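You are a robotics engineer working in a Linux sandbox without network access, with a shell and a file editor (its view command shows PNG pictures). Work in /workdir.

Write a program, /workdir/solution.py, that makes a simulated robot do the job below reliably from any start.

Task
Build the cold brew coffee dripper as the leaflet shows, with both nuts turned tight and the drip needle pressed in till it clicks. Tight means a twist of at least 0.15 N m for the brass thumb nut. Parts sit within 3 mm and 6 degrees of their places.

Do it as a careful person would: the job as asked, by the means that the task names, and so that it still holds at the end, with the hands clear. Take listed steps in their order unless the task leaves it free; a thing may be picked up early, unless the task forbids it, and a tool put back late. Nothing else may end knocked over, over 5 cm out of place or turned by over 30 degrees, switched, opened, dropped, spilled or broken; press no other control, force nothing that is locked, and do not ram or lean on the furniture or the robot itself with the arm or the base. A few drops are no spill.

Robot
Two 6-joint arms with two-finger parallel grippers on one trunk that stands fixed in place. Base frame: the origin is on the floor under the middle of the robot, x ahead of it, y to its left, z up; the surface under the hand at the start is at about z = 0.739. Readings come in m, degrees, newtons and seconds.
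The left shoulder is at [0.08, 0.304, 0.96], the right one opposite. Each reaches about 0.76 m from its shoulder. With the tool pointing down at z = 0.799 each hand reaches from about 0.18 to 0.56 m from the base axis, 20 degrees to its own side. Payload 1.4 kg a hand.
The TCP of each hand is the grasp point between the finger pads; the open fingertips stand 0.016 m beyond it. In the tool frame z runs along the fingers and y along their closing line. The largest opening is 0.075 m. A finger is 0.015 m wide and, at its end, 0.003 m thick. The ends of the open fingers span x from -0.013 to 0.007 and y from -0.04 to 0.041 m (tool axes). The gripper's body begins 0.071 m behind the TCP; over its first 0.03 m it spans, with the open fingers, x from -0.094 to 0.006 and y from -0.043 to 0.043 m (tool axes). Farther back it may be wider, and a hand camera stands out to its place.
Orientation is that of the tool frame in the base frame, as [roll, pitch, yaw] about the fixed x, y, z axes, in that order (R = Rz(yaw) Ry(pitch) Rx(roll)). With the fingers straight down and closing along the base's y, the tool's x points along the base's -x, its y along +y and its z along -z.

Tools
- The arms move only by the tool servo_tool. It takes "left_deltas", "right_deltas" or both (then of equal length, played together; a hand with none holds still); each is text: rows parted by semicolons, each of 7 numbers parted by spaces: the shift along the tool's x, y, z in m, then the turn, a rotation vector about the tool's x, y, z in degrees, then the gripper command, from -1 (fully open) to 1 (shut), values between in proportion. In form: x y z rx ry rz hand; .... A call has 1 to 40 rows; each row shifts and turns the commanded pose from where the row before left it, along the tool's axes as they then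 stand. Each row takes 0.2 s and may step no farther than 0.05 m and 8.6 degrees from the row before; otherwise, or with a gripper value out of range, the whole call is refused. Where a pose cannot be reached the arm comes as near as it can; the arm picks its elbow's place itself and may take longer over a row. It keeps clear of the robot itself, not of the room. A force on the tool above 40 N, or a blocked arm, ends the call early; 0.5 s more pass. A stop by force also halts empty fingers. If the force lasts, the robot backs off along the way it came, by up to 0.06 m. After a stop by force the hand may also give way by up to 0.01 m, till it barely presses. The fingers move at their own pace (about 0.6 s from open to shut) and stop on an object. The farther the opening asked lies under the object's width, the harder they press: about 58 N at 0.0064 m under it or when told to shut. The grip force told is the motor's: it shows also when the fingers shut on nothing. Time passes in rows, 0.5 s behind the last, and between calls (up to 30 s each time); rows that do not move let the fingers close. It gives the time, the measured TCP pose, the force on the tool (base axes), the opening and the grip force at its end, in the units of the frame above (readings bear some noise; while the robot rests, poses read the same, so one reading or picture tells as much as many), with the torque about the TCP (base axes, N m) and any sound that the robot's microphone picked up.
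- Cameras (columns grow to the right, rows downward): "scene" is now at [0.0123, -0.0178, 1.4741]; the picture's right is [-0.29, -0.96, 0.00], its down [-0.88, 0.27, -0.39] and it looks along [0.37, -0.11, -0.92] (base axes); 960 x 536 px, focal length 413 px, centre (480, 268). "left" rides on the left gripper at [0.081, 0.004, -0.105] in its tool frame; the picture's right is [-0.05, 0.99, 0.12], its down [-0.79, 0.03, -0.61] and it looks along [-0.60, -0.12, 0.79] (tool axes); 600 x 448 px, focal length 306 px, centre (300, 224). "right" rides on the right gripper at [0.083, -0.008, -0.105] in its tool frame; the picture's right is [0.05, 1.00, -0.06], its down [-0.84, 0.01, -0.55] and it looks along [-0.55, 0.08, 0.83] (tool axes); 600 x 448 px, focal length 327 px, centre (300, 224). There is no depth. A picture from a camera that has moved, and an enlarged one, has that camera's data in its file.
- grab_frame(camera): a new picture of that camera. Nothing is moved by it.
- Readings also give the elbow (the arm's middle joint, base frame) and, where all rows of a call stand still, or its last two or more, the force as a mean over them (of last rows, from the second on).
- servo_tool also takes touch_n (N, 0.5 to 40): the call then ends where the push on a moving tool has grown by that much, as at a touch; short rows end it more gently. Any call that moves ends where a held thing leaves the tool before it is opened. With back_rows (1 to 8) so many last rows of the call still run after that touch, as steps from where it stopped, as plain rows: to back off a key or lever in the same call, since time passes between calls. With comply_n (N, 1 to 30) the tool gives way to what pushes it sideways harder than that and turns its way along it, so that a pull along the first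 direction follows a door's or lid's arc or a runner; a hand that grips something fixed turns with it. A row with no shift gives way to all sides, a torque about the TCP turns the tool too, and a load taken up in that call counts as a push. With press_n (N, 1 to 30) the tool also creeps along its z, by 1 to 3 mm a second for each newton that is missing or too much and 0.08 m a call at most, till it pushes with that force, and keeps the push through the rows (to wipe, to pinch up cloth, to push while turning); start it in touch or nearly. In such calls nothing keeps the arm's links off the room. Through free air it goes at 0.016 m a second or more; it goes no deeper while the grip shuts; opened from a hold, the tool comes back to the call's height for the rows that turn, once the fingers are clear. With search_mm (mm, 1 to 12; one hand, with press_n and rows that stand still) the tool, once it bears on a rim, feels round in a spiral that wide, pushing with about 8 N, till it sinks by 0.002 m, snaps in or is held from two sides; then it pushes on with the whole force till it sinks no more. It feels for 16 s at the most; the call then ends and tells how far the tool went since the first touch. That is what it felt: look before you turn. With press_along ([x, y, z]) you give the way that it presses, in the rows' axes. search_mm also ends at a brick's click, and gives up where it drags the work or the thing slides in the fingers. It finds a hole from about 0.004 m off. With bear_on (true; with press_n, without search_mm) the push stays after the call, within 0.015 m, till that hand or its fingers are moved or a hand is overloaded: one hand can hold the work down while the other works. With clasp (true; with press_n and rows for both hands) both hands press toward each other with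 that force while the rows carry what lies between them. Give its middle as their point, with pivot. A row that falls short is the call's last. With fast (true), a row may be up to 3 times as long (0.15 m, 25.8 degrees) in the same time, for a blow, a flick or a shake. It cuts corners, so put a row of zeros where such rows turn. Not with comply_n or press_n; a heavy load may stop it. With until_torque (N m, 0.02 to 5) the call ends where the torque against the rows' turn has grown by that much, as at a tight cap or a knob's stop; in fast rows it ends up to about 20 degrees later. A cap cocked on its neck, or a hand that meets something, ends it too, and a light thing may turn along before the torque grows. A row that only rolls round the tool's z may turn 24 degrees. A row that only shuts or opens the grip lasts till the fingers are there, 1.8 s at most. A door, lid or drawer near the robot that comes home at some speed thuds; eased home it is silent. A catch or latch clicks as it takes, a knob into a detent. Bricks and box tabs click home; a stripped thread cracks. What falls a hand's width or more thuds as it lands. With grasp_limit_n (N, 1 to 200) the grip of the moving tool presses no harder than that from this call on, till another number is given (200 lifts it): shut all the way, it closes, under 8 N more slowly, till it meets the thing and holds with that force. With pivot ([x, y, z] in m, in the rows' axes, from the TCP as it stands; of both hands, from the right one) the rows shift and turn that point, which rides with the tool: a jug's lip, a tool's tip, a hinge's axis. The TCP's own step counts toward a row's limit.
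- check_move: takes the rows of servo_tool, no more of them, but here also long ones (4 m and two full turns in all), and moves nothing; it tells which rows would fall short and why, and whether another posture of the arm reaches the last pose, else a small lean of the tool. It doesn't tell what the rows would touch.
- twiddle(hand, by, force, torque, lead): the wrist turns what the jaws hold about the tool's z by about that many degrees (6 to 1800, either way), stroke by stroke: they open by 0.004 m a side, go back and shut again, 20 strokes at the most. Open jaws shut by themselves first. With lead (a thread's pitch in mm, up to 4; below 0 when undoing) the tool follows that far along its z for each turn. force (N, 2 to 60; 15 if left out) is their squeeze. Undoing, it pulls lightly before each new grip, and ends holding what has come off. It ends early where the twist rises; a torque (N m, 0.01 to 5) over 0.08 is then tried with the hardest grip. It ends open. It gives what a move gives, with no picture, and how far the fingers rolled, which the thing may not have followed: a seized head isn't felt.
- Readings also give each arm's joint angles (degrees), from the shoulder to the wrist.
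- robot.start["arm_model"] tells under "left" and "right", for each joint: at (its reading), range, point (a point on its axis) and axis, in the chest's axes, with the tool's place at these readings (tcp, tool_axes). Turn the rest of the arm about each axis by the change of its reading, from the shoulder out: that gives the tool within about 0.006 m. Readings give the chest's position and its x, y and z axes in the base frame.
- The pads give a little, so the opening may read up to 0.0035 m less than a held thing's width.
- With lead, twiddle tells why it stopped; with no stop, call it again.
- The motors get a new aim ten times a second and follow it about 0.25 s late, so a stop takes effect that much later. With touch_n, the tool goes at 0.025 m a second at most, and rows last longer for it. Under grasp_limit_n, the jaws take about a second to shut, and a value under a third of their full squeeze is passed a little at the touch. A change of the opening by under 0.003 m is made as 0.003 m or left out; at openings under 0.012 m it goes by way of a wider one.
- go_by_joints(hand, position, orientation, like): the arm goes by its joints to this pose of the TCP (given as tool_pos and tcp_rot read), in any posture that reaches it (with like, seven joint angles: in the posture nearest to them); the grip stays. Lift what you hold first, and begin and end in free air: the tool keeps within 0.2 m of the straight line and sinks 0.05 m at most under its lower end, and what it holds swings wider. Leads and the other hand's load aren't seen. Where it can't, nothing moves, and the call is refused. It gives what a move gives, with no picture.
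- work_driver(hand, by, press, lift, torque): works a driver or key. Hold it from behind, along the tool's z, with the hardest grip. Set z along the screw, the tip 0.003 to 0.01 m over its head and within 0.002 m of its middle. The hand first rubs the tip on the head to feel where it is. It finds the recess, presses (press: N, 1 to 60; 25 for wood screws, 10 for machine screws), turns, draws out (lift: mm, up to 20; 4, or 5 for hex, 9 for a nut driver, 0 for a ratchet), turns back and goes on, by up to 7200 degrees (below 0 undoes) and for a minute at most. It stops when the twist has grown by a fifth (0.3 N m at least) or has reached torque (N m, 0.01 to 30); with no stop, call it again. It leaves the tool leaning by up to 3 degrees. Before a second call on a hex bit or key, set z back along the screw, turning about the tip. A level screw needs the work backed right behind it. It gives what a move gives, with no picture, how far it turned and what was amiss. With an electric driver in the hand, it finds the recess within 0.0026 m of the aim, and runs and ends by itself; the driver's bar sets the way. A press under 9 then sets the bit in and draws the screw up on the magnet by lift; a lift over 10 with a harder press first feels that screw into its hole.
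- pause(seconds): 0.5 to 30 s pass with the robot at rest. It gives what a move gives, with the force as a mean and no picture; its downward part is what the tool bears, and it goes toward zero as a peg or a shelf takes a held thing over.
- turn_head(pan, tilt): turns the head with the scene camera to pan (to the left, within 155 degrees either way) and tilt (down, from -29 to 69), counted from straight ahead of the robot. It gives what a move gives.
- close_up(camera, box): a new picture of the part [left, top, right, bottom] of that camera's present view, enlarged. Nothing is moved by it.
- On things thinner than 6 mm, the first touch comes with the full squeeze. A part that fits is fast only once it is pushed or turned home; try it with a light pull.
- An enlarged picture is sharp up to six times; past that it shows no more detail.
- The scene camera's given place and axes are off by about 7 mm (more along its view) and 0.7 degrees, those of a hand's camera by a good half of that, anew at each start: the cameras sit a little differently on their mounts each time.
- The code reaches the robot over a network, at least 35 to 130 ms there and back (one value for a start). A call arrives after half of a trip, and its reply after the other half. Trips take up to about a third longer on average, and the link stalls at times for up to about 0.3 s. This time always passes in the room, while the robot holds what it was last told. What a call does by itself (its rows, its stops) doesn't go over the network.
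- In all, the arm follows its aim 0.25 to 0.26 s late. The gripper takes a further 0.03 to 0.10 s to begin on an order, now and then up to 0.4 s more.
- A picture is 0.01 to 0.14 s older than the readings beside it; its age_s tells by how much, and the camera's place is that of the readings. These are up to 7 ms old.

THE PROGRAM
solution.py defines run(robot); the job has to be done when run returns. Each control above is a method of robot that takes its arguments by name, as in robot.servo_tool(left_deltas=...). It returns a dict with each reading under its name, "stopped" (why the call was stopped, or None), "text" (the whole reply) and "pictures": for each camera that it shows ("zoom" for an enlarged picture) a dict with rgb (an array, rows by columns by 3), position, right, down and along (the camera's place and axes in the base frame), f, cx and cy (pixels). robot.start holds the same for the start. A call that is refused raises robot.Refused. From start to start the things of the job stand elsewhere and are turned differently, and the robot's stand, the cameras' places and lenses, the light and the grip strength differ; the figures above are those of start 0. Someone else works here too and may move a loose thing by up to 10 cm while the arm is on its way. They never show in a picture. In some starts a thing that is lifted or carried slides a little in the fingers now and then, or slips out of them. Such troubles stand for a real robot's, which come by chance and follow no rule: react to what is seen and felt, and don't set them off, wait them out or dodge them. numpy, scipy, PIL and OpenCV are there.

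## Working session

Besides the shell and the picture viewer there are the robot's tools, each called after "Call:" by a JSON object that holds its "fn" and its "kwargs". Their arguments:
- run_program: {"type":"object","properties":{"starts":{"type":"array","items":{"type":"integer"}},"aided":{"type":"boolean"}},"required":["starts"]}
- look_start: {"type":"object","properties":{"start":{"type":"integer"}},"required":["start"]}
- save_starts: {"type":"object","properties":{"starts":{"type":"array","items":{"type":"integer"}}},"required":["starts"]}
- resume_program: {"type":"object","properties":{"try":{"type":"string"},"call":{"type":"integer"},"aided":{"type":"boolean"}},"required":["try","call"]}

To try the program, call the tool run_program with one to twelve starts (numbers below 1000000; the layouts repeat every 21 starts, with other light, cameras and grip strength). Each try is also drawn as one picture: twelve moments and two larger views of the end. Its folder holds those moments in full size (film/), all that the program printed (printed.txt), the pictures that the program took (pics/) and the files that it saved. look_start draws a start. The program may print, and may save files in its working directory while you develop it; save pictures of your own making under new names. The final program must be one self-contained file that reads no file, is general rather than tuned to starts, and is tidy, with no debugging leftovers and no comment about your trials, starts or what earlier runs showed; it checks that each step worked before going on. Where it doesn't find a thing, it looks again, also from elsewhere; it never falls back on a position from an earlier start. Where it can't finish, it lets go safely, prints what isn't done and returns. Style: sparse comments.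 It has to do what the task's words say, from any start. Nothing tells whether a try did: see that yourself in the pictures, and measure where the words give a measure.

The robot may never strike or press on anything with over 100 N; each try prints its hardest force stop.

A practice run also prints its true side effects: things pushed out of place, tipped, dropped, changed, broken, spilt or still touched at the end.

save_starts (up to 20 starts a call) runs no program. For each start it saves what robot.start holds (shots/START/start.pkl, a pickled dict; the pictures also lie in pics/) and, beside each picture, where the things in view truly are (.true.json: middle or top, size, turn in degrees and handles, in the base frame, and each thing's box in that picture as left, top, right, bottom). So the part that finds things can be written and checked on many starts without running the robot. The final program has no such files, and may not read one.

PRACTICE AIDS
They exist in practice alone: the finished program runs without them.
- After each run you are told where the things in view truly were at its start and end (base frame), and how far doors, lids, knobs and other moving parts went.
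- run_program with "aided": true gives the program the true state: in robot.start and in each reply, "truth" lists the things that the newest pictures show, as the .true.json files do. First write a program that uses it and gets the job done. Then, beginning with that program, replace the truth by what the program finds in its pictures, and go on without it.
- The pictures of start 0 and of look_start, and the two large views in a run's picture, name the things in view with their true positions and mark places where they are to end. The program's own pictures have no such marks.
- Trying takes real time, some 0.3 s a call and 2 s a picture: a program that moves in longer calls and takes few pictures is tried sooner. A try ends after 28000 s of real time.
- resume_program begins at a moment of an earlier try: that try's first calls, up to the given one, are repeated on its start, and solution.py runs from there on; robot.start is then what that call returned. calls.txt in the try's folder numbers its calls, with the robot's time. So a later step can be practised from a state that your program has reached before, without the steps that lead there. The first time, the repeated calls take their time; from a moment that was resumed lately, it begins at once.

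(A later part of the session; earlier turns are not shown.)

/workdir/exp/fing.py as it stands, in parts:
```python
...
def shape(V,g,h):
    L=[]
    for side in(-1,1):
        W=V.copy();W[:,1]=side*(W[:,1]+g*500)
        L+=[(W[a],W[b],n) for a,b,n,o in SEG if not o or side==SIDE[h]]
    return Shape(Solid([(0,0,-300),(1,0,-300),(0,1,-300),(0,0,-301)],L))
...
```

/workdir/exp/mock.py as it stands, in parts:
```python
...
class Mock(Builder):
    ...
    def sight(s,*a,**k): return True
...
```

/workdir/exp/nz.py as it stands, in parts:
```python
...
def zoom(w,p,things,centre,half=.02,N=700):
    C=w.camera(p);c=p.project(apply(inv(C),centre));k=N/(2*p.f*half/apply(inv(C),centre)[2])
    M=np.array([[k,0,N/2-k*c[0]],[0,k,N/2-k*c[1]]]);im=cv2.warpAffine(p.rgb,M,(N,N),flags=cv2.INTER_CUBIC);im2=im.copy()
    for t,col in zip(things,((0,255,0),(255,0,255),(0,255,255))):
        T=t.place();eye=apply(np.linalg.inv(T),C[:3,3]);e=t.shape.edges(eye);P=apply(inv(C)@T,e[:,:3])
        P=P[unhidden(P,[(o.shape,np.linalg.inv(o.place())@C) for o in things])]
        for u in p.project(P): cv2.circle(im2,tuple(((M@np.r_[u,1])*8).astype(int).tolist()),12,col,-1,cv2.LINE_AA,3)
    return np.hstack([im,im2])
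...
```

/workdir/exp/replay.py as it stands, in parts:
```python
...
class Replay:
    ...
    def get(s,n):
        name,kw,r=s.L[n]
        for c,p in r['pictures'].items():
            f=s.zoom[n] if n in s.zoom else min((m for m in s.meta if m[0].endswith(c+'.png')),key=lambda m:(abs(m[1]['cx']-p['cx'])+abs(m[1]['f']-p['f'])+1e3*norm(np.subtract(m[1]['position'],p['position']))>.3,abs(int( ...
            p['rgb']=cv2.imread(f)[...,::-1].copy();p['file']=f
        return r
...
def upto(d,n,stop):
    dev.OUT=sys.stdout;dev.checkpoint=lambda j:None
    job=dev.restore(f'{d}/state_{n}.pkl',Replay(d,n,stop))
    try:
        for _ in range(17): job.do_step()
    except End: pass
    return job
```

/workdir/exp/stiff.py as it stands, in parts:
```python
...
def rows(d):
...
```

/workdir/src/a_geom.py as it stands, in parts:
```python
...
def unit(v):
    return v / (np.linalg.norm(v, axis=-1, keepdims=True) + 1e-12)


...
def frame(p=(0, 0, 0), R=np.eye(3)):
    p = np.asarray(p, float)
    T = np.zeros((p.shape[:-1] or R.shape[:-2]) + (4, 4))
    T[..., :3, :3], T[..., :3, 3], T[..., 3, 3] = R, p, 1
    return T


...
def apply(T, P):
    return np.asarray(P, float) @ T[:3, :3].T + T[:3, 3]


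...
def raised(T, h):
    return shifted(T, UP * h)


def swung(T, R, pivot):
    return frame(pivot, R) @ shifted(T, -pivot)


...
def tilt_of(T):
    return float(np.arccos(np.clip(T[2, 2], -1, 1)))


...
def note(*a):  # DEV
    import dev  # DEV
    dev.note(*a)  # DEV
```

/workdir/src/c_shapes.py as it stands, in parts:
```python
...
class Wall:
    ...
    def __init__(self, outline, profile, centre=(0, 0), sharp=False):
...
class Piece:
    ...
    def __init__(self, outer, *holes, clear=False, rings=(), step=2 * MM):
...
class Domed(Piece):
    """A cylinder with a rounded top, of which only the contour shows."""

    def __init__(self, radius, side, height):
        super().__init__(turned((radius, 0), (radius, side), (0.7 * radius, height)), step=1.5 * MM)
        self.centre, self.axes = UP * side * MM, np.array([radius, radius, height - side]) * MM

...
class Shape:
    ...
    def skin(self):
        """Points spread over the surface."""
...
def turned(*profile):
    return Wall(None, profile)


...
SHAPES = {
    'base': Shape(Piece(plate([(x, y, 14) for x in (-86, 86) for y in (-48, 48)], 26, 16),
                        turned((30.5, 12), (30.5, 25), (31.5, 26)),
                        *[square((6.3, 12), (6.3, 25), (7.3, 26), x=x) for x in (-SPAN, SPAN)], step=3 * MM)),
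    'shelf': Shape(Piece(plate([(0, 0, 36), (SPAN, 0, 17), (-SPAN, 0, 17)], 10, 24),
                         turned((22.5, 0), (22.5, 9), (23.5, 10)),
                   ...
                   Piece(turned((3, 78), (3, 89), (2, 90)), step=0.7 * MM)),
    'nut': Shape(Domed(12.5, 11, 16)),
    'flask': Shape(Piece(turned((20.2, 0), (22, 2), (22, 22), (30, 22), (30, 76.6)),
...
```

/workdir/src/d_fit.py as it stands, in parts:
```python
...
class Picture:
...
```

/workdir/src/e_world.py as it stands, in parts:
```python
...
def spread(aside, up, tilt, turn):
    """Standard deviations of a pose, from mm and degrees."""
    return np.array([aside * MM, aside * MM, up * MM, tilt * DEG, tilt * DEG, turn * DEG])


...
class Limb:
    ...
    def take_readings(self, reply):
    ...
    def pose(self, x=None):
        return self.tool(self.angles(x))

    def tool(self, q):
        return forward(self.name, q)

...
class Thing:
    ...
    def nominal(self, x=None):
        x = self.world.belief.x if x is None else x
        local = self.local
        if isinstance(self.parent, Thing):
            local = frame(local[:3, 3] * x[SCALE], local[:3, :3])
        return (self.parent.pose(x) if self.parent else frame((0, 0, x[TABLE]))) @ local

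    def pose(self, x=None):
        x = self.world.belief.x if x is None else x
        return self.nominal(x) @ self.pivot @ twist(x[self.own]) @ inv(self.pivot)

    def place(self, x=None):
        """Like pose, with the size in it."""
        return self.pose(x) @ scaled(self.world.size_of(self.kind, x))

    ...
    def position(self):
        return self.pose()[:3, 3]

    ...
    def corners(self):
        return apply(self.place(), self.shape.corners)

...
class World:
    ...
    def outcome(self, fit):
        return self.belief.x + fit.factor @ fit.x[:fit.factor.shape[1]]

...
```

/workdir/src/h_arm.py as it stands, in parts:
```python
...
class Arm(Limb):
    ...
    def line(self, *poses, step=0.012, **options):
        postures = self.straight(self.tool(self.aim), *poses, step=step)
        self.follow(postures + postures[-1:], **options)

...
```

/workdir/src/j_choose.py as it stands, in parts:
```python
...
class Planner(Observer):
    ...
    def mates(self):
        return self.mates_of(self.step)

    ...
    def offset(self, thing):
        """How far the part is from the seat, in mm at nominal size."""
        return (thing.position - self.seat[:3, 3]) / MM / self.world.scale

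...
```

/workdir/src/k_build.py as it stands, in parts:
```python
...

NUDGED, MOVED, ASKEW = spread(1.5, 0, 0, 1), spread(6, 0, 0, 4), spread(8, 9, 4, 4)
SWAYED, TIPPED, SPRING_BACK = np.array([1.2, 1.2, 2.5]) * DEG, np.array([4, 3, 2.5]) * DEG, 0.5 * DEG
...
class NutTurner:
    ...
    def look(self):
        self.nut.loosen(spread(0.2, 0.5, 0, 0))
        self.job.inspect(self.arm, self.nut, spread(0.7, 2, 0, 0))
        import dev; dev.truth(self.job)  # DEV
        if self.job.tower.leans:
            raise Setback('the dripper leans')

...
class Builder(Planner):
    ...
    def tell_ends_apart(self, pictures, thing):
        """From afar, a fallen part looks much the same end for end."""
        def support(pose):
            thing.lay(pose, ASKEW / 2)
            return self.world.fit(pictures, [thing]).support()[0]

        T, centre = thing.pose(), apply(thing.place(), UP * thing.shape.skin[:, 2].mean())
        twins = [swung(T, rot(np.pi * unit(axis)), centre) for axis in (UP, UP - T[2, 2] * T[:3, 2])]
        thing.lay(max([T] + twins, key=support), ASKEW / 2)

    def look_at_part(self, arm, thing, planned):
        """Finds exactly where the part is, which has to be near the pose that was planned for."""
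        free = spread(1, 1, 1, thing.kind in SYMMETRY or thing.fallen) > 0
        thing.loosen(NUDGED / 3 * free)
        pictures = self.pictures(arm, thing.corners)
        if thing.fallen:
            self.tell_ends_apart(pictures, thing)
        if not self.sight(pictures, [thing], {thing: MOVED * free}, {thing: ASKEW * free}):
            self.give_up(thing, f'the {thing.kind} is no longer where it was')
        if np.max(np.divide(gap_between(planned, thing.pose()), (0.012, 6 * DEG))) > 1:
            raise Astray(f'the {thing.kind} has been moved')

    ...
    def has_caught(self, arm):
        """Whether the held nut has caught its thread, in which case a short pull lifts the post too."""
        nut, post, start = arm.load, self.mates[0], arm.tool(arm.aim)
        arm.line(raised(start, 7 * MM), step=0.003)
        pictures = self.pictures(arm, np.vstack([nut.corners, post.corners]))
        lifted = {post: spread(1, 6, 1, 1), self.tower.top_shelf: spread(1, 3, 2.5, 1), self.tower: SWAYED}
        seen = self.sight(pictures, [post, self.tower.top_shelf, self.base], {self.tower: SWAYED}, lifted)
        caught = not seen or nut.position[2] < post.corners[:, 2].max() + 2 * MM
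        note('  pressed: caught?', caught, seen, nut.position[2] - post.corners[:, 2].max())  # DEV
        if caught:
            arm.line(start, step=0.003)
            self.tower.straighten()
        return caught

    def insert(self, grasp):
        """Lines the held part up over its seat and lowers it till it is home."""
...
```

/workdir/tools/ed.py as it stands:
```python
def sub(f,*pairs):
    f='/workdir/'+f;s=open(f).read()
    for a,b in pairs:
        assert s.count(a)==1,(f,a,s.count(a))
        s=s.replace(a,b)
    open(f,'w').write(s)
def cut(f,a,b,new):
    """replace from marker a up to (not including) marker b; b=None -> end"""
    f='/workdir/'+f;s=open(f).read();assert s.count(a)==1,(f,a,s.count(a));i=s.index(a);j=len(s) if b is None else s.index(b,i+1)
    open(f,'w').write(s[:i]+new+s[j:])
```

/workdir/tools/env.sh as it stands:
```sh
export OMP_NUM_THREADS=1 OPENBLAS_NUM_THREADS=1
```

View /workdir/pics/m.png

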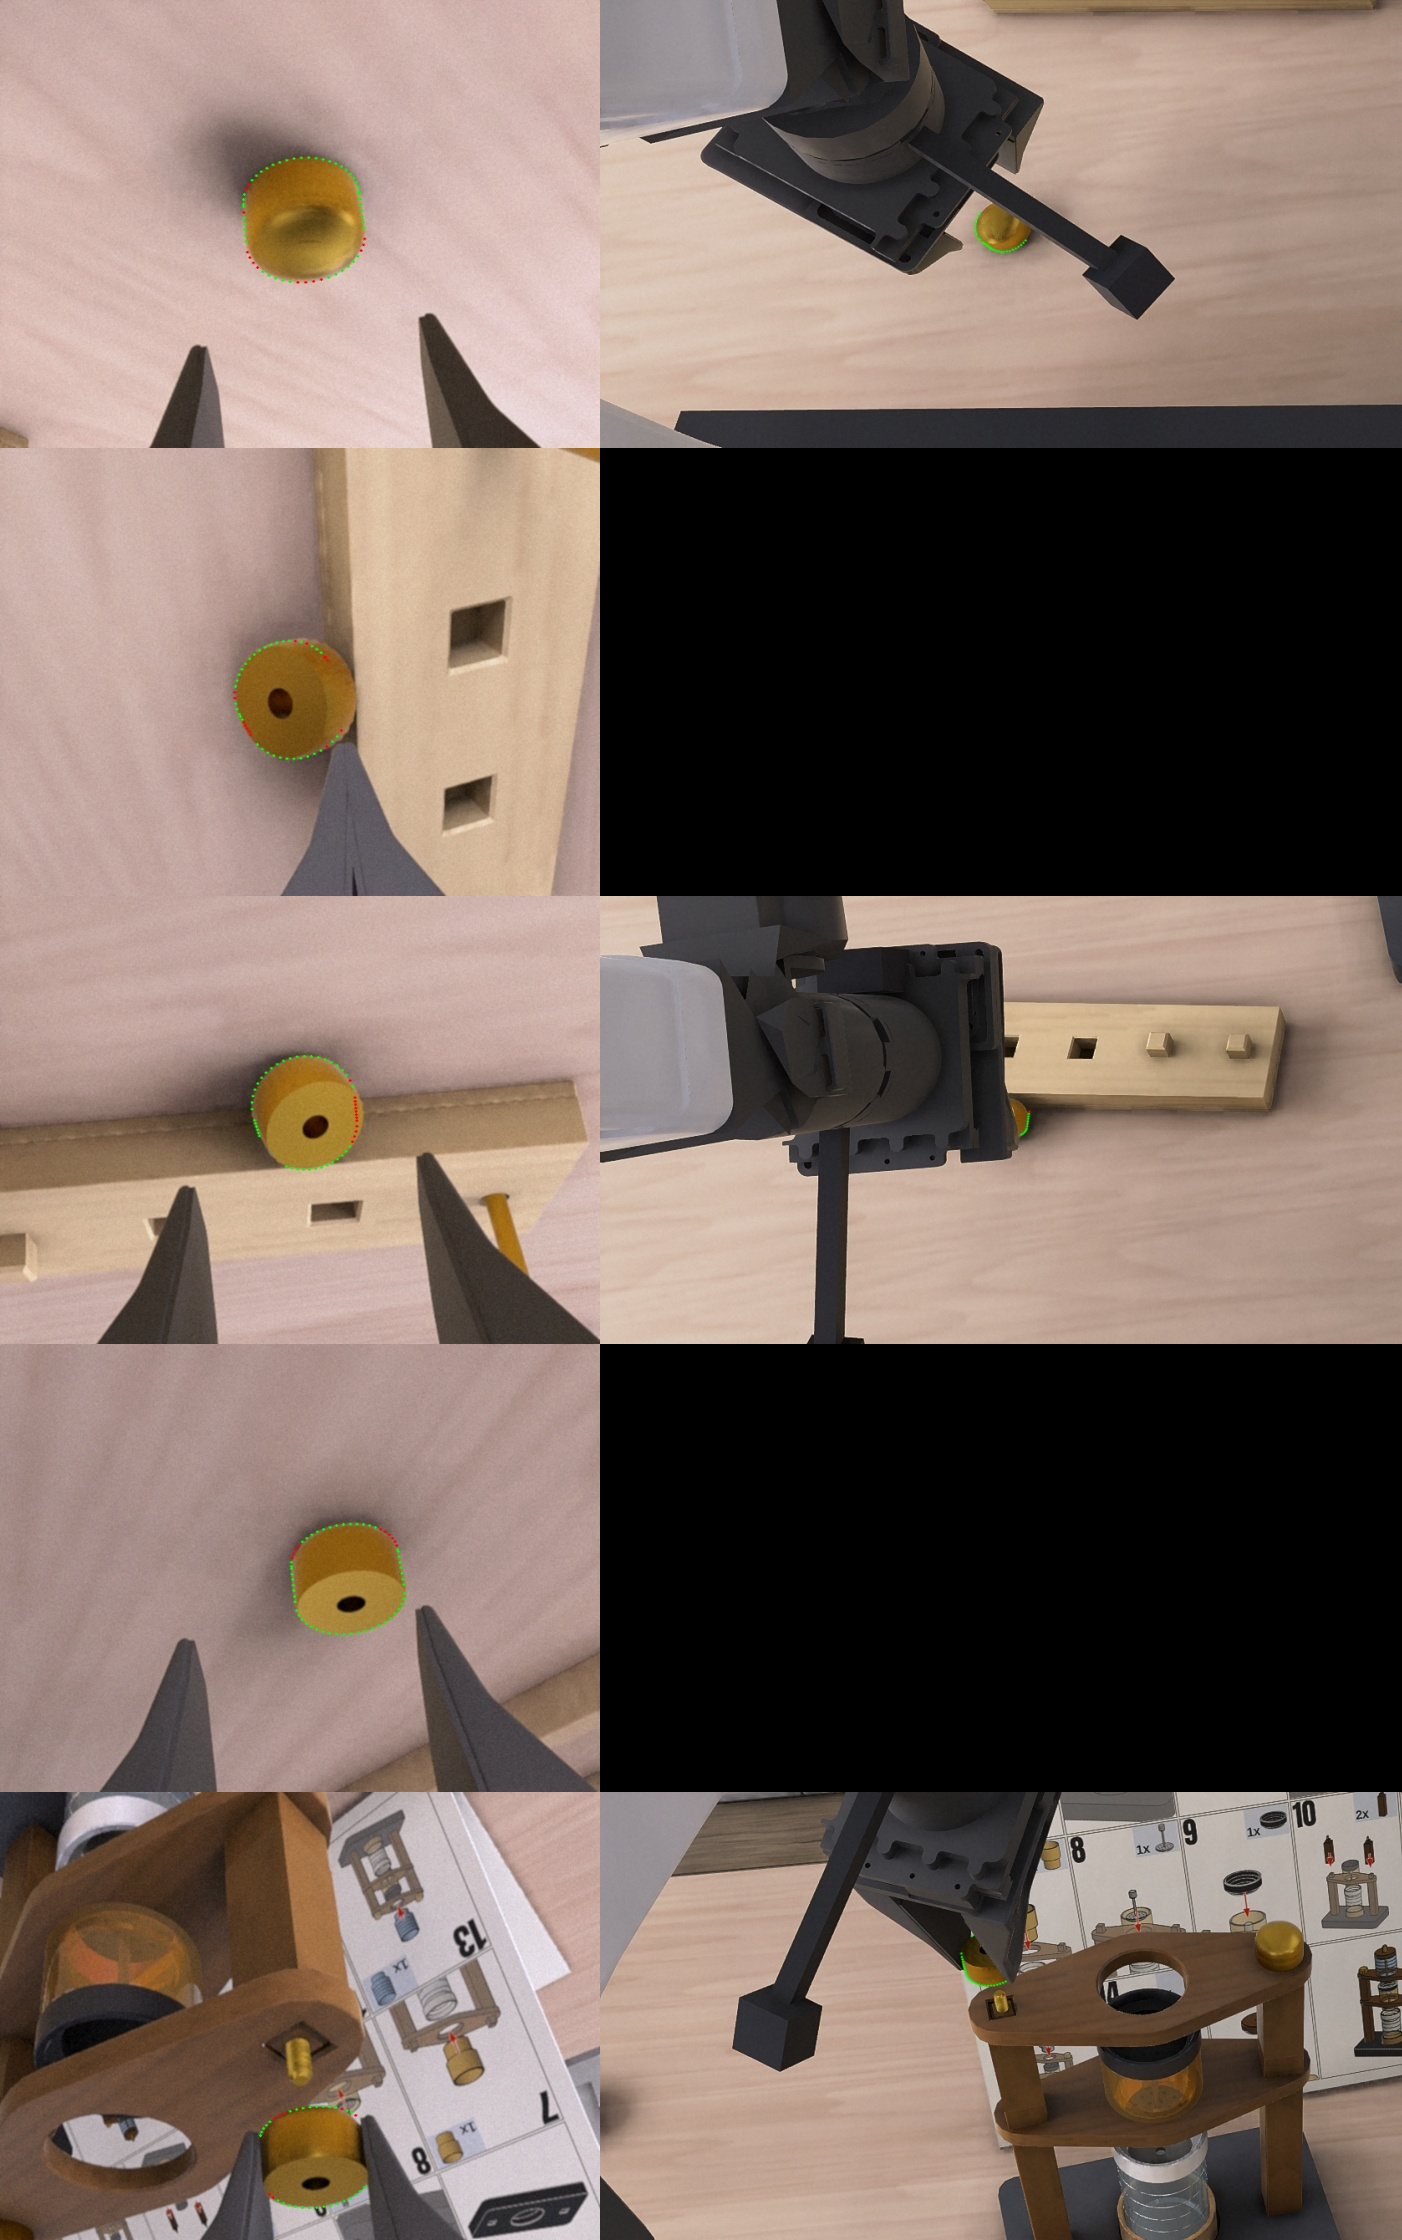

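```bash
cd /workdir && cat exp/top.py exp/mock.py exp/replay.py exp/nz.py; cat src/d_fit.py | sed -n 95,220p
```

```text
"""Toppled parts in the mock: top.py kind count"""
from mock import *
import copy as cp
def skip_to(j,n):
    w=j.world
    while len(j.built)<n:
        t=[t for t in w.all(j.step.kind) if t not in j.built][0];S=j.step
        t.put(j.base,frame(np.array([S.x,0,S.z-6*(S.kind=='nut')])*MM),np.zeros(6));j.built.append(t)
def topple(j,t,rng):
    w=j.world;S=toppled(t.kind,w.scale);a,b=t.position,j.base.position
    for _ in range(600):
        p=a+rng.uniform()*(b-a)+rng.normal(0,.05,3)
        T=frame((*p[:2],w.table),rz(rng.uniform(0,7)))@S[rng.integers(len(S))];P=apply(T,t.shape.skin*w.scale)
        if Room(w,j.arms[0],[t],True).gaps(with_radii(P,0.)).min()>.001 and w.inside_table(P).min()>0 and min(norm((p-shoulder(h))[:2]) for h in SIDE)<.7: break
    t.lay(T,np.zeros(6))
def case(a):
    kind,seed=a;rng=np.random.default_rng(seed);lay=seed%21;dev.OUT=open(f'/tmp/top_{kind}_{seed}.txt','w');dev.checkpoint=lambda j:None;t0=time.time();j=Mock(lay);e='ok'
    skip_to(j,rng.choice([k for k,s in enumerate(STEPS) if s.kind==kind]));t=[t for t in j.world.all(kind) if t not in j.built];topple(j,t[0],rng)
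    for o in t[1:]: o.lose();o.last=None
    p=(t[0].middle[:2]*1000).round();d=round(np.arctan2(*t[0].pose()[1::-1,2])/DEG)
    try: j.do_step()
    except (KeyError,Setback) as x: e='FAIL'
    except Exception: e=traceback.format_exc()[-700:]
    txt=open(dev.OUT.name).read().splitlines()
    return e,'%s %d %s %d cpu %.0f '%(kind,seed,p,d,time.time()-t0)+'|'.join(' '.join(l.split()[1:3]+l.split('lean')[-1].split()[:2]*('lean' in l)) if 'plan' in l else l[17:60] for l in txt if l.startswith(' plan') or 'SETBACK' in l)[:170]
if __name__=='__main__':
    from multiprocessing import Pool
    with Pool(2) as P:
      for kind in sys.argv[2:]:
        R=P.map(case,[(kind,s) for s in range(int(sys.argv[1]))],1);print(kind,sum(e=='ok' for e,_ in R),'/',len(R))
        for e,r in [r for r in R if r[0]=='ok'][:2]+[r for r in R if r[0]!='ok'][:5]: print('  ',e,r,flush=True)
"""Kinematic stand-in for the robot, with perfect sight: tests planning and routing."""
import sys; sys.path[:0]=['/workdir/exp','/workdir/tools','/workdir/src']
from mkw import *
from k_build import *
import dev,time,traceback
from scipy.spatial.transform import Rotation
class Fake:
    def __init__(s,w):
        s.w=w;s.T={h:a.read.copy() for h,a in w.arms.items()};s.g={h:.075 for h in SIDE};s.t=0;s.n=0;s.job=None;s.width=.024;s.low=9
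    def true(s,h):
        a=s.w.arms[h];q=inverse(h,s.T[h]);return a.tool(q+a.error(a.levers_at(q)))
    def reply(s):
        r=dict(stopped=None,text='',heard='click' if max(abs(a.trim[1]) for a in s.w.arms.values())>.002 else '')
        for h in SIDE: r.update({h+'_tool_pos':s.T[h][:3,3].copy(),h+'_tcp_rot':Rotation.from_matrix(s.T[h][:3,:3]).as_euler('xyz',degrees=True),h+'_finger_gap':s.g[h],h+'_grip_force':9,h+'_contact_force':[0,0,0],h+'_ft_torque':[0,0,0],h+'_joint angles':0})
        return r
    def servo_tool(s,**kw):
        s.n+=1;s.t+=.6
        if kw.get('grasp_limit_n')==12: return dict(s.reply(),stopped='torque')
        for h in SIDE:
            for row in kw[h+'_deltas'].split(';') if h+'_deltas' in kw else ():
                v=np.array(row.split(),float);assert norm(v[:3])<=.05 and norm(v[3:6])<=8.6*(3 if kw.get('fast') else 1) and abs(v[6])<=1
                s.T[h]=s.T[h]@frame(v[:3],rot(v[3:6]*DEG));s.g[h]=(1-v[6])*.0375;s.t+=.2
                if v[6]==1: s.g[h]=s.width-.001
        return s.reply()
    def go_by_joints(s,**kw): return s.reply()
    class Refused(Exception): pass
    def pause(s,**kw): return s.reply()
class Mock(Builder):
    def __init__(s,lay):
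        w=s.world=true_world(lay);s.robot=Fake(w);s.arms=list(w.arms.values());s.heard='';s.setbacks=0
        for a in s.arms: a.__class__=Arm;a.levers=a.levers_at(a.q);a.squeeze=0;a.connect(s.call)
        s.base,s.built=w.one('base'),[];s.tower=Tower(s.base)
        setup(s)
    def pictures(s,*a): return []
    close_up=pictures
    def sight(s,*a,**k): return True
    def take_hold(s,t,g): s.robot.width=g.width;return Builder.take_hold(s,t,g)
    def drag(s,t,arm,tool,way):
        T=t.pose();Builder.drag(s,t,arm,tool,way);r=(apply(tool,TIPS)-t.middle)[:2];rho=t.shape.reach*.55
        t.lay(frame(t.middle+way*.8,rz((r[0]*way[1]-r[1]*way[0])/(r@r+rho**2)*.7))@shifted(T,-t.middle),np.zeros(6));note('plan drag','%d,%d,%d'%(*t.middle[:2]/MM,np.arctan2(*t.pose()[1::-1,2])/DEG))
    def search(s):
        s.park(*s.arms)
        for t in s.world.things:
            if t.lost and t.last is not None: t.lay(t.last,np.zeros(6))
        if s.setbacks>2: raise KeyError('too many setbacks')
import os
def setup(j):
    w=j.world;dx=float(os.environ.get('DX',0))*MM;rng=np.random.default_rng(int(os.environ.get('SEED',0))+int(j.base.position[0]*1e5))
    for a in j.arms: w.belief.x[a.footing]=(dx,0,0,0,-1.2*DEG,0)
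    for kind in os.environ.get('TOPPLE','').split():
        t=w.one(kind);S=toppled(kind,w.scale)
        for _ in range(300):
            T=frame((rng.uniform(.25,.62),rng.uniform(-.5,.5),w.table),rz(rng.uniform(0,7)))@S[rng.integers(len(S))]
            P=apply(T,t.shape.skin*w.scale)
            if Room(w,j.arms[0],[t],True).gaps(with_radii(P,0.)).min()>.006 and w.inside_table(P).min()>0: break
        t.lay(T,np.zeros(6))
Arm.twisting=property(lambda s:.3)
class FF:
    views=[]
    def support(s): return (1,100)
World.fit=lambda s,*a:FF();World.outcome=lambda s,f:s.belief.x;dev.sighted=lambda *a:None
def one(lay):
    dev.OUT=open(f'/tmp/mock_{lay}.txt','w');dev.checkpoint=lambda j:None;t0=time.time();j=Mock(lay);e=''
    try:
        for _ in STEPS: j.do_step()
        j.stand_back()
    except KeyError as x: e=str(x)
    except Setback as x: e=str(x)
    except Exception: e=traceback.format_exc()[-700:]
    txt=open(f'/tmp/mock_{lay}.txt').read().splitlines()
    return '%d built %d sim %.0f calls %d cpu %.0f %s'%(lay,len(j.built),j.robot.t,j.robot.n,time.time()-t0,e)+''.join('\n      '+l for l in dict.fromkeys(txt) if l.startswith(' plan') and 'home' not in l or 'SETBACK' in l or l.startswith(' plan') and float(l.split()[2])>9)
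if __name__=='__main__':
    from multiprocessing import Pool
    with Pool(2) as P:
        for r in P.imap(one,[int(a) for a in sys.argv[1:]] or range(21)): print(r,flush=True)
"""Replays a run's log to the program (no robot): valid while the program asks the same calls."""
import sys; sys.path.insert(0,'/workdir/src')
from k_build import *
import dev,pickle,glob,json
class End(BaseException): pass
class Replay:
    class Refused(Exception): pass
    def __init__(s,d,n,stop):
        s.L={};s.n=n;s.stop=stop;f=open(d+'/log.pkl','rb')
        files=[p for p in sorted(glob.glob(d+'/pics/*.png'),key=lambda p:int(p.split('/')[-1].split('_')[0]))]
        s.meta=[(p,json.load(open(p[:-3]+'json'))) for p in files]
        while True:
            try: n,name,kw,r=pickle.load(f)
            except EOFError: break
            s.L[n]=(name,kw,r)
        s.zoom=dict(zip([n for n in sorted(s.L)[::-1] if s.L[n][0]=='close_up'],[f for f in files[::-1] if f.endswith('zoom.png')]))
    def get(s,n):
        name,kw,r=s.L[n]
        for c,p in r['pictures'].items():
            f=s.zoom[n] if n in s.zoom else min((m for m in s.meta if m[0].endswith(c+'.png')),key=lambda m:(abs(m[1]['cx']-p['cx'])+abs(m[1]['f']-p['f'])+1e3*norm(np.subtract(m[1]['position'],p['position']))>.3,abs(int(m[0].split('/')[-1].split('_')[0])-n*1.2)))[0]
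            p['rgb']=cv2.imread(f)[...,::-1].copy();p['file']=f
        return r
    def __getattr__(s,name):
        def call(**kw):
            s.n+=1
            if s.n>s.stop: raise End
            assert s.L[s.n][0]==name,(s.n,name,s.L[s.n][0])
            return s.get(s.n)
        return call
def upto(d,n,stop):
    dev.OUT=sys.stdout;dev.checkpoint=lambda j:None
    job=dev.restore(f'{d}/state_{n}.pkl',Replay(d,n,stop))
    try:
        for _ in range(17): job.do_step()
    except End: pass
    return job
import sys; sys.path[:0]=['/workdir/exp','/workdir/src']
from replay import *
def zoom(w,p,things,centre,half=.02,N=700):
    C=w.camera(p);c=p.project(apply(inv(C),centre));k=N/(2*p.f*half/apply(inv(C),centre)[2])
    M=np.array([[k,0,N/2-k*c[0]],[0,k,N/2-k*c[1]]]);im=cv2.warpAffine(p.rgb,M,(N,N),flags=cv2.INTER_CUBIC);im2=im.copy()
    for t,col in zip(things,((0,255,0),(255,0,255),(0,255,255))):
        T=t.place();eye=apply(np.linalg.inv(T),C[:3,3]);e=t.shape.edges(eye);P=apply(inv(C)@T,e[:,:3])
        P=P[unhidden(P,[(o.shape,np.linalg.inv(o.place())@C) for o in things])]
        for u in p.project(P): cv2.circle(im2,tuple(((M@np.r_[u,1])*8).astype(int).tolist()),12,col,-1,cv2.LINE_AA,3)
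    return np.hstack([im,im2])
if __name__=='__main__':
    d='runs/'+sys.argv[1];n=int(sys.argv[2])
    R=Replay(d,n,9999);job=dev.restore(d+f'/state_{n}.pkl',R);dev.OUT=sys.stdout;dev.sighted=lambda *a:None
    pics=[Picture(R.get(k)['pictures']['zoom'],R.L[k][1]['camera']) for k in (n-1,n)]
    w=job.world;nut=job.built[12];post=job.built[10];sh=job.tower.top_shelf
    job.sight(pics,[nut,sh],{nut:spread(1,1,.3,0)});print(apply(inv(sh.pose()),nut.position)/w.scale/MM)
    cv2.imwrite('pics/m.png',np.vstack([zoom(w,pics[0],[nut,sh],nut.middle),zoom(w,pics[1],[nut,sh],nut.middle)])[...,::-1])
    origin = np.min(corners, 0)
    ends = [c - origin + f / t['f'] * np.array(t['rgb'].shape[1::-1]) for t, c in zip(tiles, corners)]
    rgb = np.zeros((*np.max(ends, 0).astype(int)[::-1], 3), np.uint8)
    for t, corner in zip(tiles, corners):
        part, shrink = np.asarray(t['rgb'], np.uint8), whole['f'] / t['f']
        u, v = np.maximum(corner * whole['f'] / f + (whole['cx'], whole['cy']), 0).round().astype(int)
        same = whole['rgb'][v:v + round(part.shape[0] * shrink), u:u + round(part.shape[1] * shrink)]
        part = cv2.transform(part, np.diag(same.mean((0, 1)) / part.mean((0, 1))))
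        cv2.warpAffine(part, np.c_[f / t['f'] * np.eye(2), corner - origin], rgb.shape[1::-1],
                       rgb, cv2.INTER_CUBIC, cv2.BORDER_TRANSPARENT)
    return dict(tiles[0], rgb=rgb, cx=-origin[0], cy=-origin[1])


def unhidden(P, blockers):
    """Which points the camera sees past the blockers, each a shape and the transform from the camera into it."""
    seen = np.ones(len(P), bool)
    for shape, back in blockers:
        if seen.any():
            seen[seen] = ~shape.hides(apply(back, P[seen]), back[:3, 3])
    return seen


class Trace:
    """The visible edge points of one shape in one picture."""

    def __init__(self, picture, view, index, shape, A, blockers):
        self.picture, self.view, self.index = picture, view, index
        edges = shape.edges(np.linalg.inv(A)[:3, 3])
        edges = edges[picture.shows(apply(A, edges[:, :3]))]
        self.edges = edges[unhidden(apply(A, edges[:, :3]), blockers)]
        self.points = np.c_[self.edges[:, :3], np.ones(len(self.edges))]
        self.support = np.zeros(len(self.edges))

    def place(self, A, slopes):
        P = self.points @ A[:3].T
        self.depth = np.maximum(P[:, 2], 0.01)
        self.uv = self.picture.project(P)
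        along = unit(self.picture.project(P + 1e-4 * self.edges[:, 3:] @ A[:3, :3].T) - self.uv)
        self.normal = along[:, ::-1] * (1, -1)
        dP = np.einsum('kij,nj->nik', slopes[:, :3], self.points)
        z = self.depth[:, None, None]
        self.motion = self.picture.f * (dP[:, :2] - P[:, :2, None] * dP[:, 2:] / z) / z
        self.across = np.einsum('ni,nik->nk', self.normal, self.motion)


class Fit:
    """Finds the parameters, each of unit variance about zero, that lay shapes' edges on those of pictures.

    views holds each picture with its blockers; model(x) gives for each the shapes' transforms into its camera.
    """

    def __init__(self, views, shapes, model, count):
        self.views, self.shapes, self.model, self.x = views, shapes, model, np.zeros(count)
        self.information = np.eye(count)
        self.slopes = (np.array([model(0.01 * e) for e in np.eye(count)]) - model(self.x)) * 100
        self.retrace()

    def retrace(self):
        self.traces = []
        for v, ((picture, blockers), places) in enumerate(zip(self.views, self.model(self.x))):
            blockers = list(zip(self.shapes, np.linalg.inv(places))) + blockers
            traces = [Trace(picture, v, k, shape, places[k], blockers) for k, shape in enumerate(self.shapes)]
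            self.traces += [t for t in traces if len(t.edges) > 3]
        self.place()

    def place(self):
        places = self.model(self.x)
        for t in self.traces:
            t.place(places[t.view, t.index], self.slopes[:, t.view, t.index])

    def search(self, rng, swarm=700, repeats=2):
        """Coarse-to-fine random search within the prior; it is linear, so it is repeated after a long step."""
        if not self.traces:
            return self
        thin = max(1, sum(len(t.uv) for t in self.traces) // 500)
        picks = [slice(None, None, min(thin, 1 + len(t.uv) // 60)) for t in self.traces]
        across = np.vstack([t.across[k] for t, k in zip(self.traces, picks)])
        gain, axes = np.linalg.eigh(across.T @ across / len(across))
        if gain.sum() < 1.5:
            return self
        top = int(np.clip(np.ceil(np.log2(np.sqrt(gain.sum()) / 3 + 1e-3)), 0, 4))
        X = 1.3 * rng.standard_normal((2 * swarm, len(self.x)))
        X[0] = self.x
        X = self.x + (X - self.x) @ (axes * (gain > 0.05)) @ axes.T
        for level in np.repeat(np.arange(top, -1, -1), 2):
            score = -0.004 * len(across) * np.sum(X ** 2, 1)
            moves = (X - self.x).astype(np.float32)
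            for t, k in zip(self.traces, picks):
                uv = np.tensordot(moves, t.motion[k].astype(np.float32), (1, 2)) + t.uv[k].astype(np.float32)
                score += t.picture.strength(uv, t.normal[k], level).sum(1)
            best = X[np.argsort(-score)[:swarm // 14]]
            spread = 0.7 * (gain > 0.05) / np.sqrt(1 + np.maximum(gain, 0) / 4.0 ** level)
            X = np.repeat(best, 13, 0)
            X = np.vstack([best, X + (rng.standard_normal(X.shape) * spread) @ axes.T])
        pixels, self.x = np.abs(across @ (best[0] - self.x)).mean(), best[0]
        self.retrace()
        return self.search(rng, swarm, repeats - 1) if repeats and pixels > 15 else self

    def refine(self, widths=(2.5, 1.8, 1.2, 0.9, 0.8)):
        """Gauss-Newton steps toward softly assigned edges, with a shrinking tolerance in pixels."""
        for width in widths:
            found = [t.picture.crossings(t.uv, t.normal, int(3 * width + 2)) for t in self.traces]
            step = np.zeros(len(self.x))
            for _ in range(4):
                H, g = np.eye(len(self.x)), -self.x
                for t, (offset, strength) in zip(self.traces, found):
                    miss = offset - (t.across @ step)[:, None]
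                    near = strength * np.exp(-0.5 * (miss / width) ** 2)
                    total = near.sum(1) + 1e-9
                    aim = (near * offset).sum(1) / total
                    weight = total / (total + 0.25) / (1.0 + (0.4 * MM * t.picture.f / t.depth) ** 2)
                    H = H + t.across.T @ (weight[:, None] * t.across)
                    g = g + t.across.T @ (weight * aim)
                    t.support = (strength * np.exp(-0.5 * (miss / 1.2) ** 2)).max(1)
                step = np.linalg.solve(H, g)
            self.x, self.information = self.x + step, H
            self.place()
        return self

    def support(self, index=None, view=None):
        """How much of the visible outline lies on edges, and how many points that is of."""
        parts = [t.support for t in self.traces if index in (None, t.index) and view in (None, t.view)]
        if not parts:
            return 0.0, 0
        points = np.concatenate(parts)
        return float(points.mean()), len(points)
```

```bash
cd /workdir && . tools/env.sh && cat > exp/grab.py <<'EOF'
"""grab.py run state stop: pickles the job and pictures at each look at a loose part"""
from replay import *
import copy as cp,gzip
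d,n,stop=sys.argv[1],int(sys.argv[2]),int(sys.argv[3])
dev.sighted=lambda *a:None
pictures=Builder.pictures;look=Builder.look_at_part
def new_look(job,arm,thing,planned):
    def pics(job_,arm_,pts):
        P=pictures(job,arm_,pts);r=job.robot;job.robot=None;v=job.views;raw=job.raw;job.raw=None;job.views={}
        if thing.kind=='nut': pickle.dump((job,job.world.things.index(thing),P),open('/tmp/look_%s_%d.pkl'%(d[-3:],r.n),'wb'));print('saved',r.n,file=sys.stderr)
        job.robot=r;job.views=v;job.raw=raw;return P
    Builder.pictures=pics
    try: look(job,arm,thing,planned)
    finally: Builder.pictures=pictures
Builder.look_at_part=new_look
try: upto('runs/'+d,n,stop)
except AssertionError as e: print('diverged',e,file=sys.stderr)
EOF
(timeout 500 python exp/grab.py 050_start461 486 570 >/dev/null &  timeout 500 python exp/grab.py 050_start459 352 440 > /tmp/459.txt; wait); grep -n caught /tmp/459.txt
```

```text
8:   pressed: caught? False True 0.00348saved 489
saved 354
saved 510
diverged (512, 'servo_tool', 'go_by_joints')
saved 388
saved 400
saved 413
saved 425
diverged (426, 'pause', 'servo_tool')
```

```bash
cd /workdir && . tools/env.sh && python - <<'EOF'
import sys;sys.path.insert(0,'tools')
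from ed import sub
sub('src/c_shapes.py',('''    def __init__(self, radius, side, height):
        super().__init__(turned((radius, 0), (radius, side), (0.7 * radius, height)), step=1.5 * MM)''','''    def __init__(self, radius, side, height, *holes):
        super().__init__(turned((radius, 0), (radius, side), (0.7 * radius, height)), *holes, step=1.5 * MM)'''),
("Domed(12.5, 11, 16)","Domed(12.5, 11, 16, turned((3.2, 0), (3.2, 2)))"))
EOF
cat > exp/nt.py <<'EOF'
from nz import *
from c_shapes import SHAPES
dev.OUT=sys.stdout;dev.sighted=lambda *a:None
def load(f):
    job,k,P=pickle.load(open(f,'rb'))
    for t in job.world.things: t.shape=SHAPES[t.kind]
    return job,job.world.things[k],P
def cases():
    for f in sorted(glob.glob('/tmp/look_*.pkl')): yield f,*load(f)
    R=Replay('runs/050_start461',0,9999)
    for n,p in ((524,(388,358)),(538,(388,358)),(551,(392,353)),(564,(366,-103))):
        job,nut,_=load('/tmp/look_461_510.pkl');m=n
        while R.L[m][0]=='close_up': m-=1
        for a in job.arms: a.take_readings(R.L[m][2])
        nut.lay(frame((p[0]*MM,p[1]*MM,job.world.table)),spread(2,0,0,0))
        yield n,job,nut,[Picture(R.get(k)['pictures']['zoom'],R.L[k][1]['camera']) for k in range(m+1,n+1)]
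if __name__=='__main__':
  ims=[]
  for f,job,nut,P in cases():
    w=job.world;T=nut.pose();c=nut.middle;rows=[];t0=time.time() if 0 else 0
    for tilt,count in ((0,1),(45,6),(90,10),(135,8),(180,1)):
        for a in np.arange(count)*2*np.pi/count:
            nut.lay(swung(T,rz(a)@ry(tilt*DEG)@T[:3,:3].T,c),spread(5,2,12*(count>1),12*(count>1)))
            fit=w.fit(P,[nut]);Q=nut.pose(w.outcome(fit));rows.append((np.prod(fit.support())/(8+fit.support()[1]),tilt,round(tilt_of(Q)/DEG),Q))
    print(f,*['%d:%.2f>%d'%(t,*max((r[0],r[2]) for r in rows if r[1]==t)) for t in (0,45,90,135,180)])
    nut.lay(max(rows,key=lambda r:r[0])[3],spread(1,1,1,1));job.sight(P,[nut]);ims.append(zoom(w,P[0],[nut],nut.middle,N=300))
  ims+=[ims[0]*0]*(-len(ims)%3)
  cv2.imwrite('pics/m.png',np.vstack([np.hstack(ims[k:k+3]) for k in range(0,len(ims),3)])[...,::-1])
EOF
timeout 500 python exp/nt.py
```

```text
/tmp/look_459_354.pkl 0:0.73>0 45:0.44>57 90:0.40>109 135:0.67>128 180:0.52>180
/tmp/look_459_388.pkl 0:0.78>0 45:0.72>39 90:0.68>66 135:0.58>147 180:0.55>180
/tmp/look_459_400.pkl 0:0.69>0 45:0.43>46 90:0.42>76 135:0.62>139 180:0.44>180
/tmp/look_459_413.pkl 0:0.82>0 45:0.67>52 90:0.65>86 135:0.51>150 180:0.51>180
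/tmp/look_459_425.pkl 0:0.00>0 45:0.00>45 90:0.00>90 135:0.00>135 180:0.00>180
/tmp/look_461_489.pkl 0:0.78>0 45:0.67>45 90:0.59>84 135:0.52>132 180:0.55>180
/tmp/look_461_510.pkl 0:0.53>0 45:0.71>59 90:0.72>58 135:0.70>123 180:0.35>180
524 0:0.45>0 45:0.63>19 90:0.71>66 135:0.70>122 180:0.37>180
538 0:0.48>0 45:0.66>43 90:0.73>123 135:0.74>124 180:0.37>180
551 0:0.52>0 45:0.73>44 90:0.69>89 135:0.80>153 180:0.43>180
564 0:0.67>0 45:0.55>56 90:0.55>94 135:0.73>179 180:0.74>180
```

View /workdir/pics/m.png

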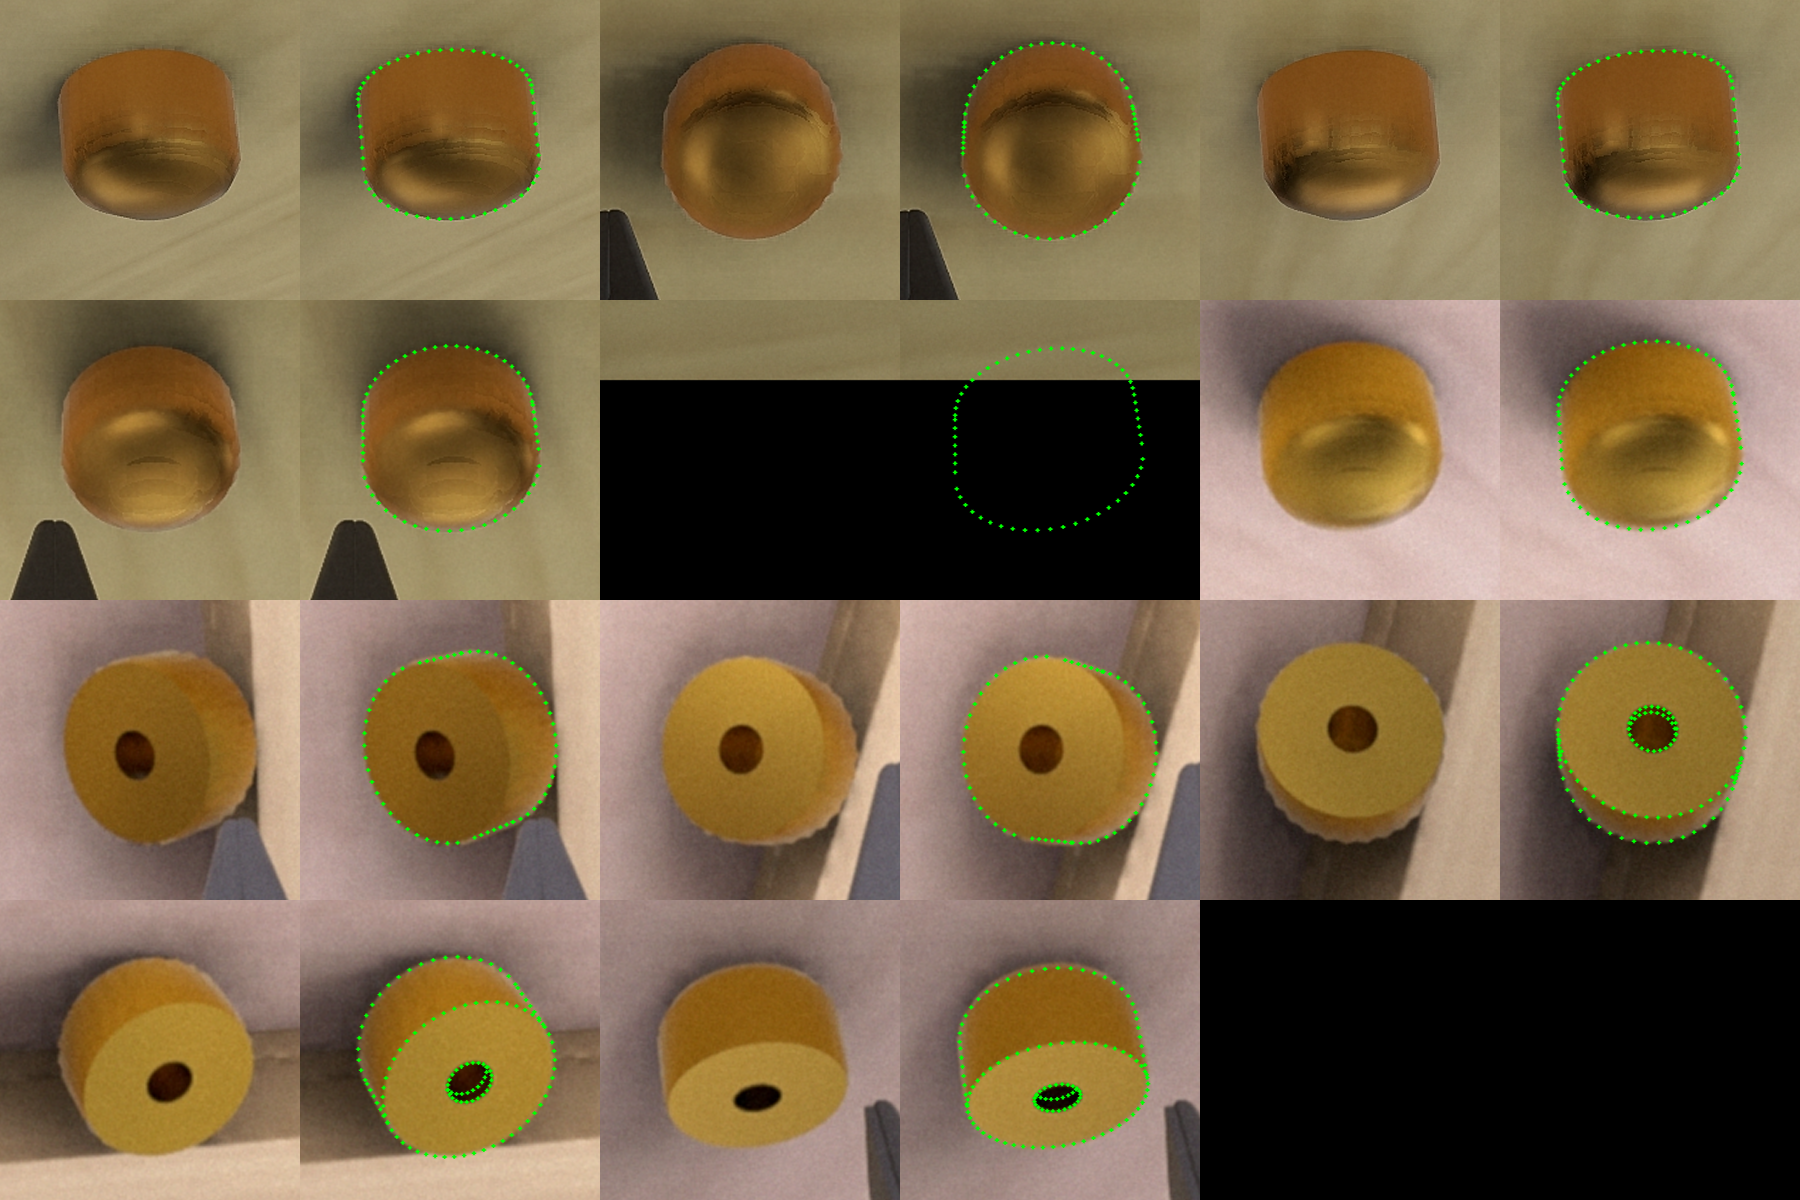

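```bash
cd /workdir && . tools/env.sh && sed -i 's/turned((3.2, 0), (3.2, 2))/turned((3.2, 0), (3.2, 11))/' src/c_shapes.py && rm /tmp/look_459_425.pkl && sed -i 's/(8+fit.support/(30+fit.support/' exp/nt.py && time timeout 500 python exp/nt.py
```

```text
/tmp/look_459_354.pkl 0:0.56>0 45:0.39>56 90:0.32>89 135:0.51>128 180:0.46>180
/tmp/look_459_388.pkl 0:0.63>0 45:0.58>39 90:0.55>66 135:0.53>147 180:0.46>180
/tmp/look_459_400.pkl 0:0.52>0 45:0.39>50 90:0.36>108 135:0.47>139 180:0.39>180
/tmp/look_459_413.pkl 0:0.68>0 45:0.55>52 90:0.54>86 135:0.46>145 180:0.49>180
/tmp/look_461_489.pkl 0:0.64>0 45:0.50>45 90:0.48>84 135:0.48>133 180:0.49>180
/tmp/look_461_510.pkl 0:0.38>0 45:0.51>59 90:0.62>122 135:0.62>122 180:0.28>180
524 0:0.33>0 45:0.47>19 90:0.62>121 135:0.63>122 180:0.32>180
538 0:0.36>0 45:0.49>43 90:0.66>123 135:0.66>124 180:0.33>180
551 0:0.39>0 45:0.57>42 90:0.42>119 135:0.65>154 180:0.37>180
564 0:0.51>0 45:0.42>56 90:0.42>94 135:0.65>179 180:0.66>180
real	0m16.504s
user	0m15.356s
sys	0m0.185s
```

```bash
cd /workdir && . tools/env.sh && python - <<'EOF'
import sys;sys.path.insert(0,'tools')
from ed import sub
sub('src/k_build.py',('''        """From afar, a fallen part looks much the same end for end."""
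        def support(pose):
            thing.lay(pose, ASKEW / 2)
            return self.world.fit(pictures, [thing]).support()[0]

        T, centre = thing.pose(), apply(thing.place(), UP * thing.shape.skin[:, 2].mean())
        twins = [swung(T, rot(np.pi * unit(axis)), centre) for axis in (UP, UP - T[2, 2] * T[:3, 2])]
        thing.lay(max([T] + twins, key=support), ASKEW / 2)
''','''        """From afar, a fallen part looks much the same end for end, and a nut whichever way up it is."""
        def rate(swing, bonus=0.0):
            pose = swung(T, swing, centre)
            sigma = MOVED * (1, 1, 0, 0, 0, 0) if pose[2, 2] > 0.99 else TUMBLED if thing.kind == 'nut' else ASKEW / 2
            thing.lay(pose, sigma)
            fit = self.world.fit(pictures, [thing])
            return np.prod(fit.support()) / (fit.support()[1] + 30) + bonus, thing.pose(self.world.outcome(fit)), sigma / 3

        T, centre = thing.pose(), apply(thing.place(), UP * thing.shape.skin[:, 2].mean())
        if thing.kind == 'nut':
            swings = [rz(a) @ ry(tilt * DEG) @ T[:3, :3].T for tilt, count in ((0, 1), (90, 10), (135, 8), (180, 1))
                      for a in np.arange(count) * 2 * np.pi / count]
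        else:
            swings = [rot(np.pi * unit(axis)) for axis in (UP, UP - T[2, 2] * T[:3, 2])]
        thing.lay(*max([rate(np.eye(3), 0.03 * (thing.kind == 'nut')), *map(rate, swings)], key=lambda row: row[0])[1:])
'''),
('''        if thing.fallen:
            self.tell_ends_apart''','''        if thing.fallen or thing.kind == 'nut' and thing.astray and not thing.parent:
            self.tell_ends_apart'''),
("NUDGED, MOVED, ASKEW = spread(1.5, 0, 0, 1), spread(6, 0, 0, 4), spread(8, 9, 4, 4)","NUDGED, MOVED, ASKEW, TUMBLED = spread(1.5, 0, 0, 1), spread(6, 0, 0, 4), spread(8, 9, 4, 4), spread(5, 3, 12, 12)"),
('''        nut, post, start = arm.load, self.mates[0], arm.tool(arm.aim)
        arm.line(raised(start, 7 * MM), step=0.003)
        pictures = self.pictures(arm, np.vstack([nut.corners, post.corners]))
        lifted = {post: spread(1, 6, 1, 1), self.tower.top_shelf: spread(1, 3, 2.5, 1), self.tower: SWAYED}
        seen = self.sight(pictures, [post, self.tower.top_shelf, self.base], {self.tower: SWAYED}, lifted)
        caught = not seen or nut.position[2] < post.corners[:, 2].max() + 2 * MM
        note('  pressed: caught?', caught, seen, nut.position[2] - post.corners[:, 2].max())  # DEV
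''','''        nut, post, shelf, start = arm.load, self.mates[0], self.tower.top_shelf, arm.tool(arm.aim)
        arm.line(raised(start, (9.5 - self.offset(nut)[2]) * MM), step=0.003)
        pictures = self.pictures(arm, np.vstack([nut.corners, post.corners]))
        lifted = {post: spread(1, 6, 1, 1), shelf: spread(1, 3, 2.5, 1), self.tower: SWAYED}
        seen = self.sight(pictures, [post, shelf, self.base], {self.tower: SWAYED}, lifted)
        rise = apply(shelf.pose() @ inv(shelf.nominal()), nut.position)[2] - nut.position[2]
        caught = not seen or rise > 0.4 * self.offset(nut)[2] * MM
        note('  pressed: caught?', caught, seen, rise / MM, self.offset(nut))  # DEV
'''),
("in which case a short pull lifts the post too","in which case a short pull lifts the post and the shelf"))
EOF
timeout 300 python - <<'EOF' 2>&1 | grep -e caught -e Error
import sys;sys.path.insert(0,'exp')
from replay import *
dev.sighted=lambda *a:None
upto('runs/050_start459',352,375)
EOF
grep -l "caught?" runs/04[4-9]*/say.txt runs/05*/say.txt | while read f; do echo $f; grep "caught?" $f | head -3; done
```

```text
   pressed: caught? True True 8.13 [-2.03 0.85 9.98]
runs/049_start452/say.txt
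479/796/1310   pressed: caught? False True 0.00568
runs/050_start441/say.txt
444/697/1247   pressed: caught? False True 0.00492
458/710/1274   pressed: caught? False True 0.00458
472/722/1301   pressed: caught? False True 0.00554
runs/050_start456/say.txt
390/546/822   pressed: caught? False True 0.00325
408/563/876   pressed: caught? False True 0.00355
runs/050_start459/say.txt
374/490/760   pressed: caught? False True 0.00348
runs/050_start461/say.txt
587/1059/1857   pressed: caught? False True 0.00814
602/1073/1885   pressed: caught? False True 0.0093
617/1087/1911   pressed: caught? False True 0.00854
```

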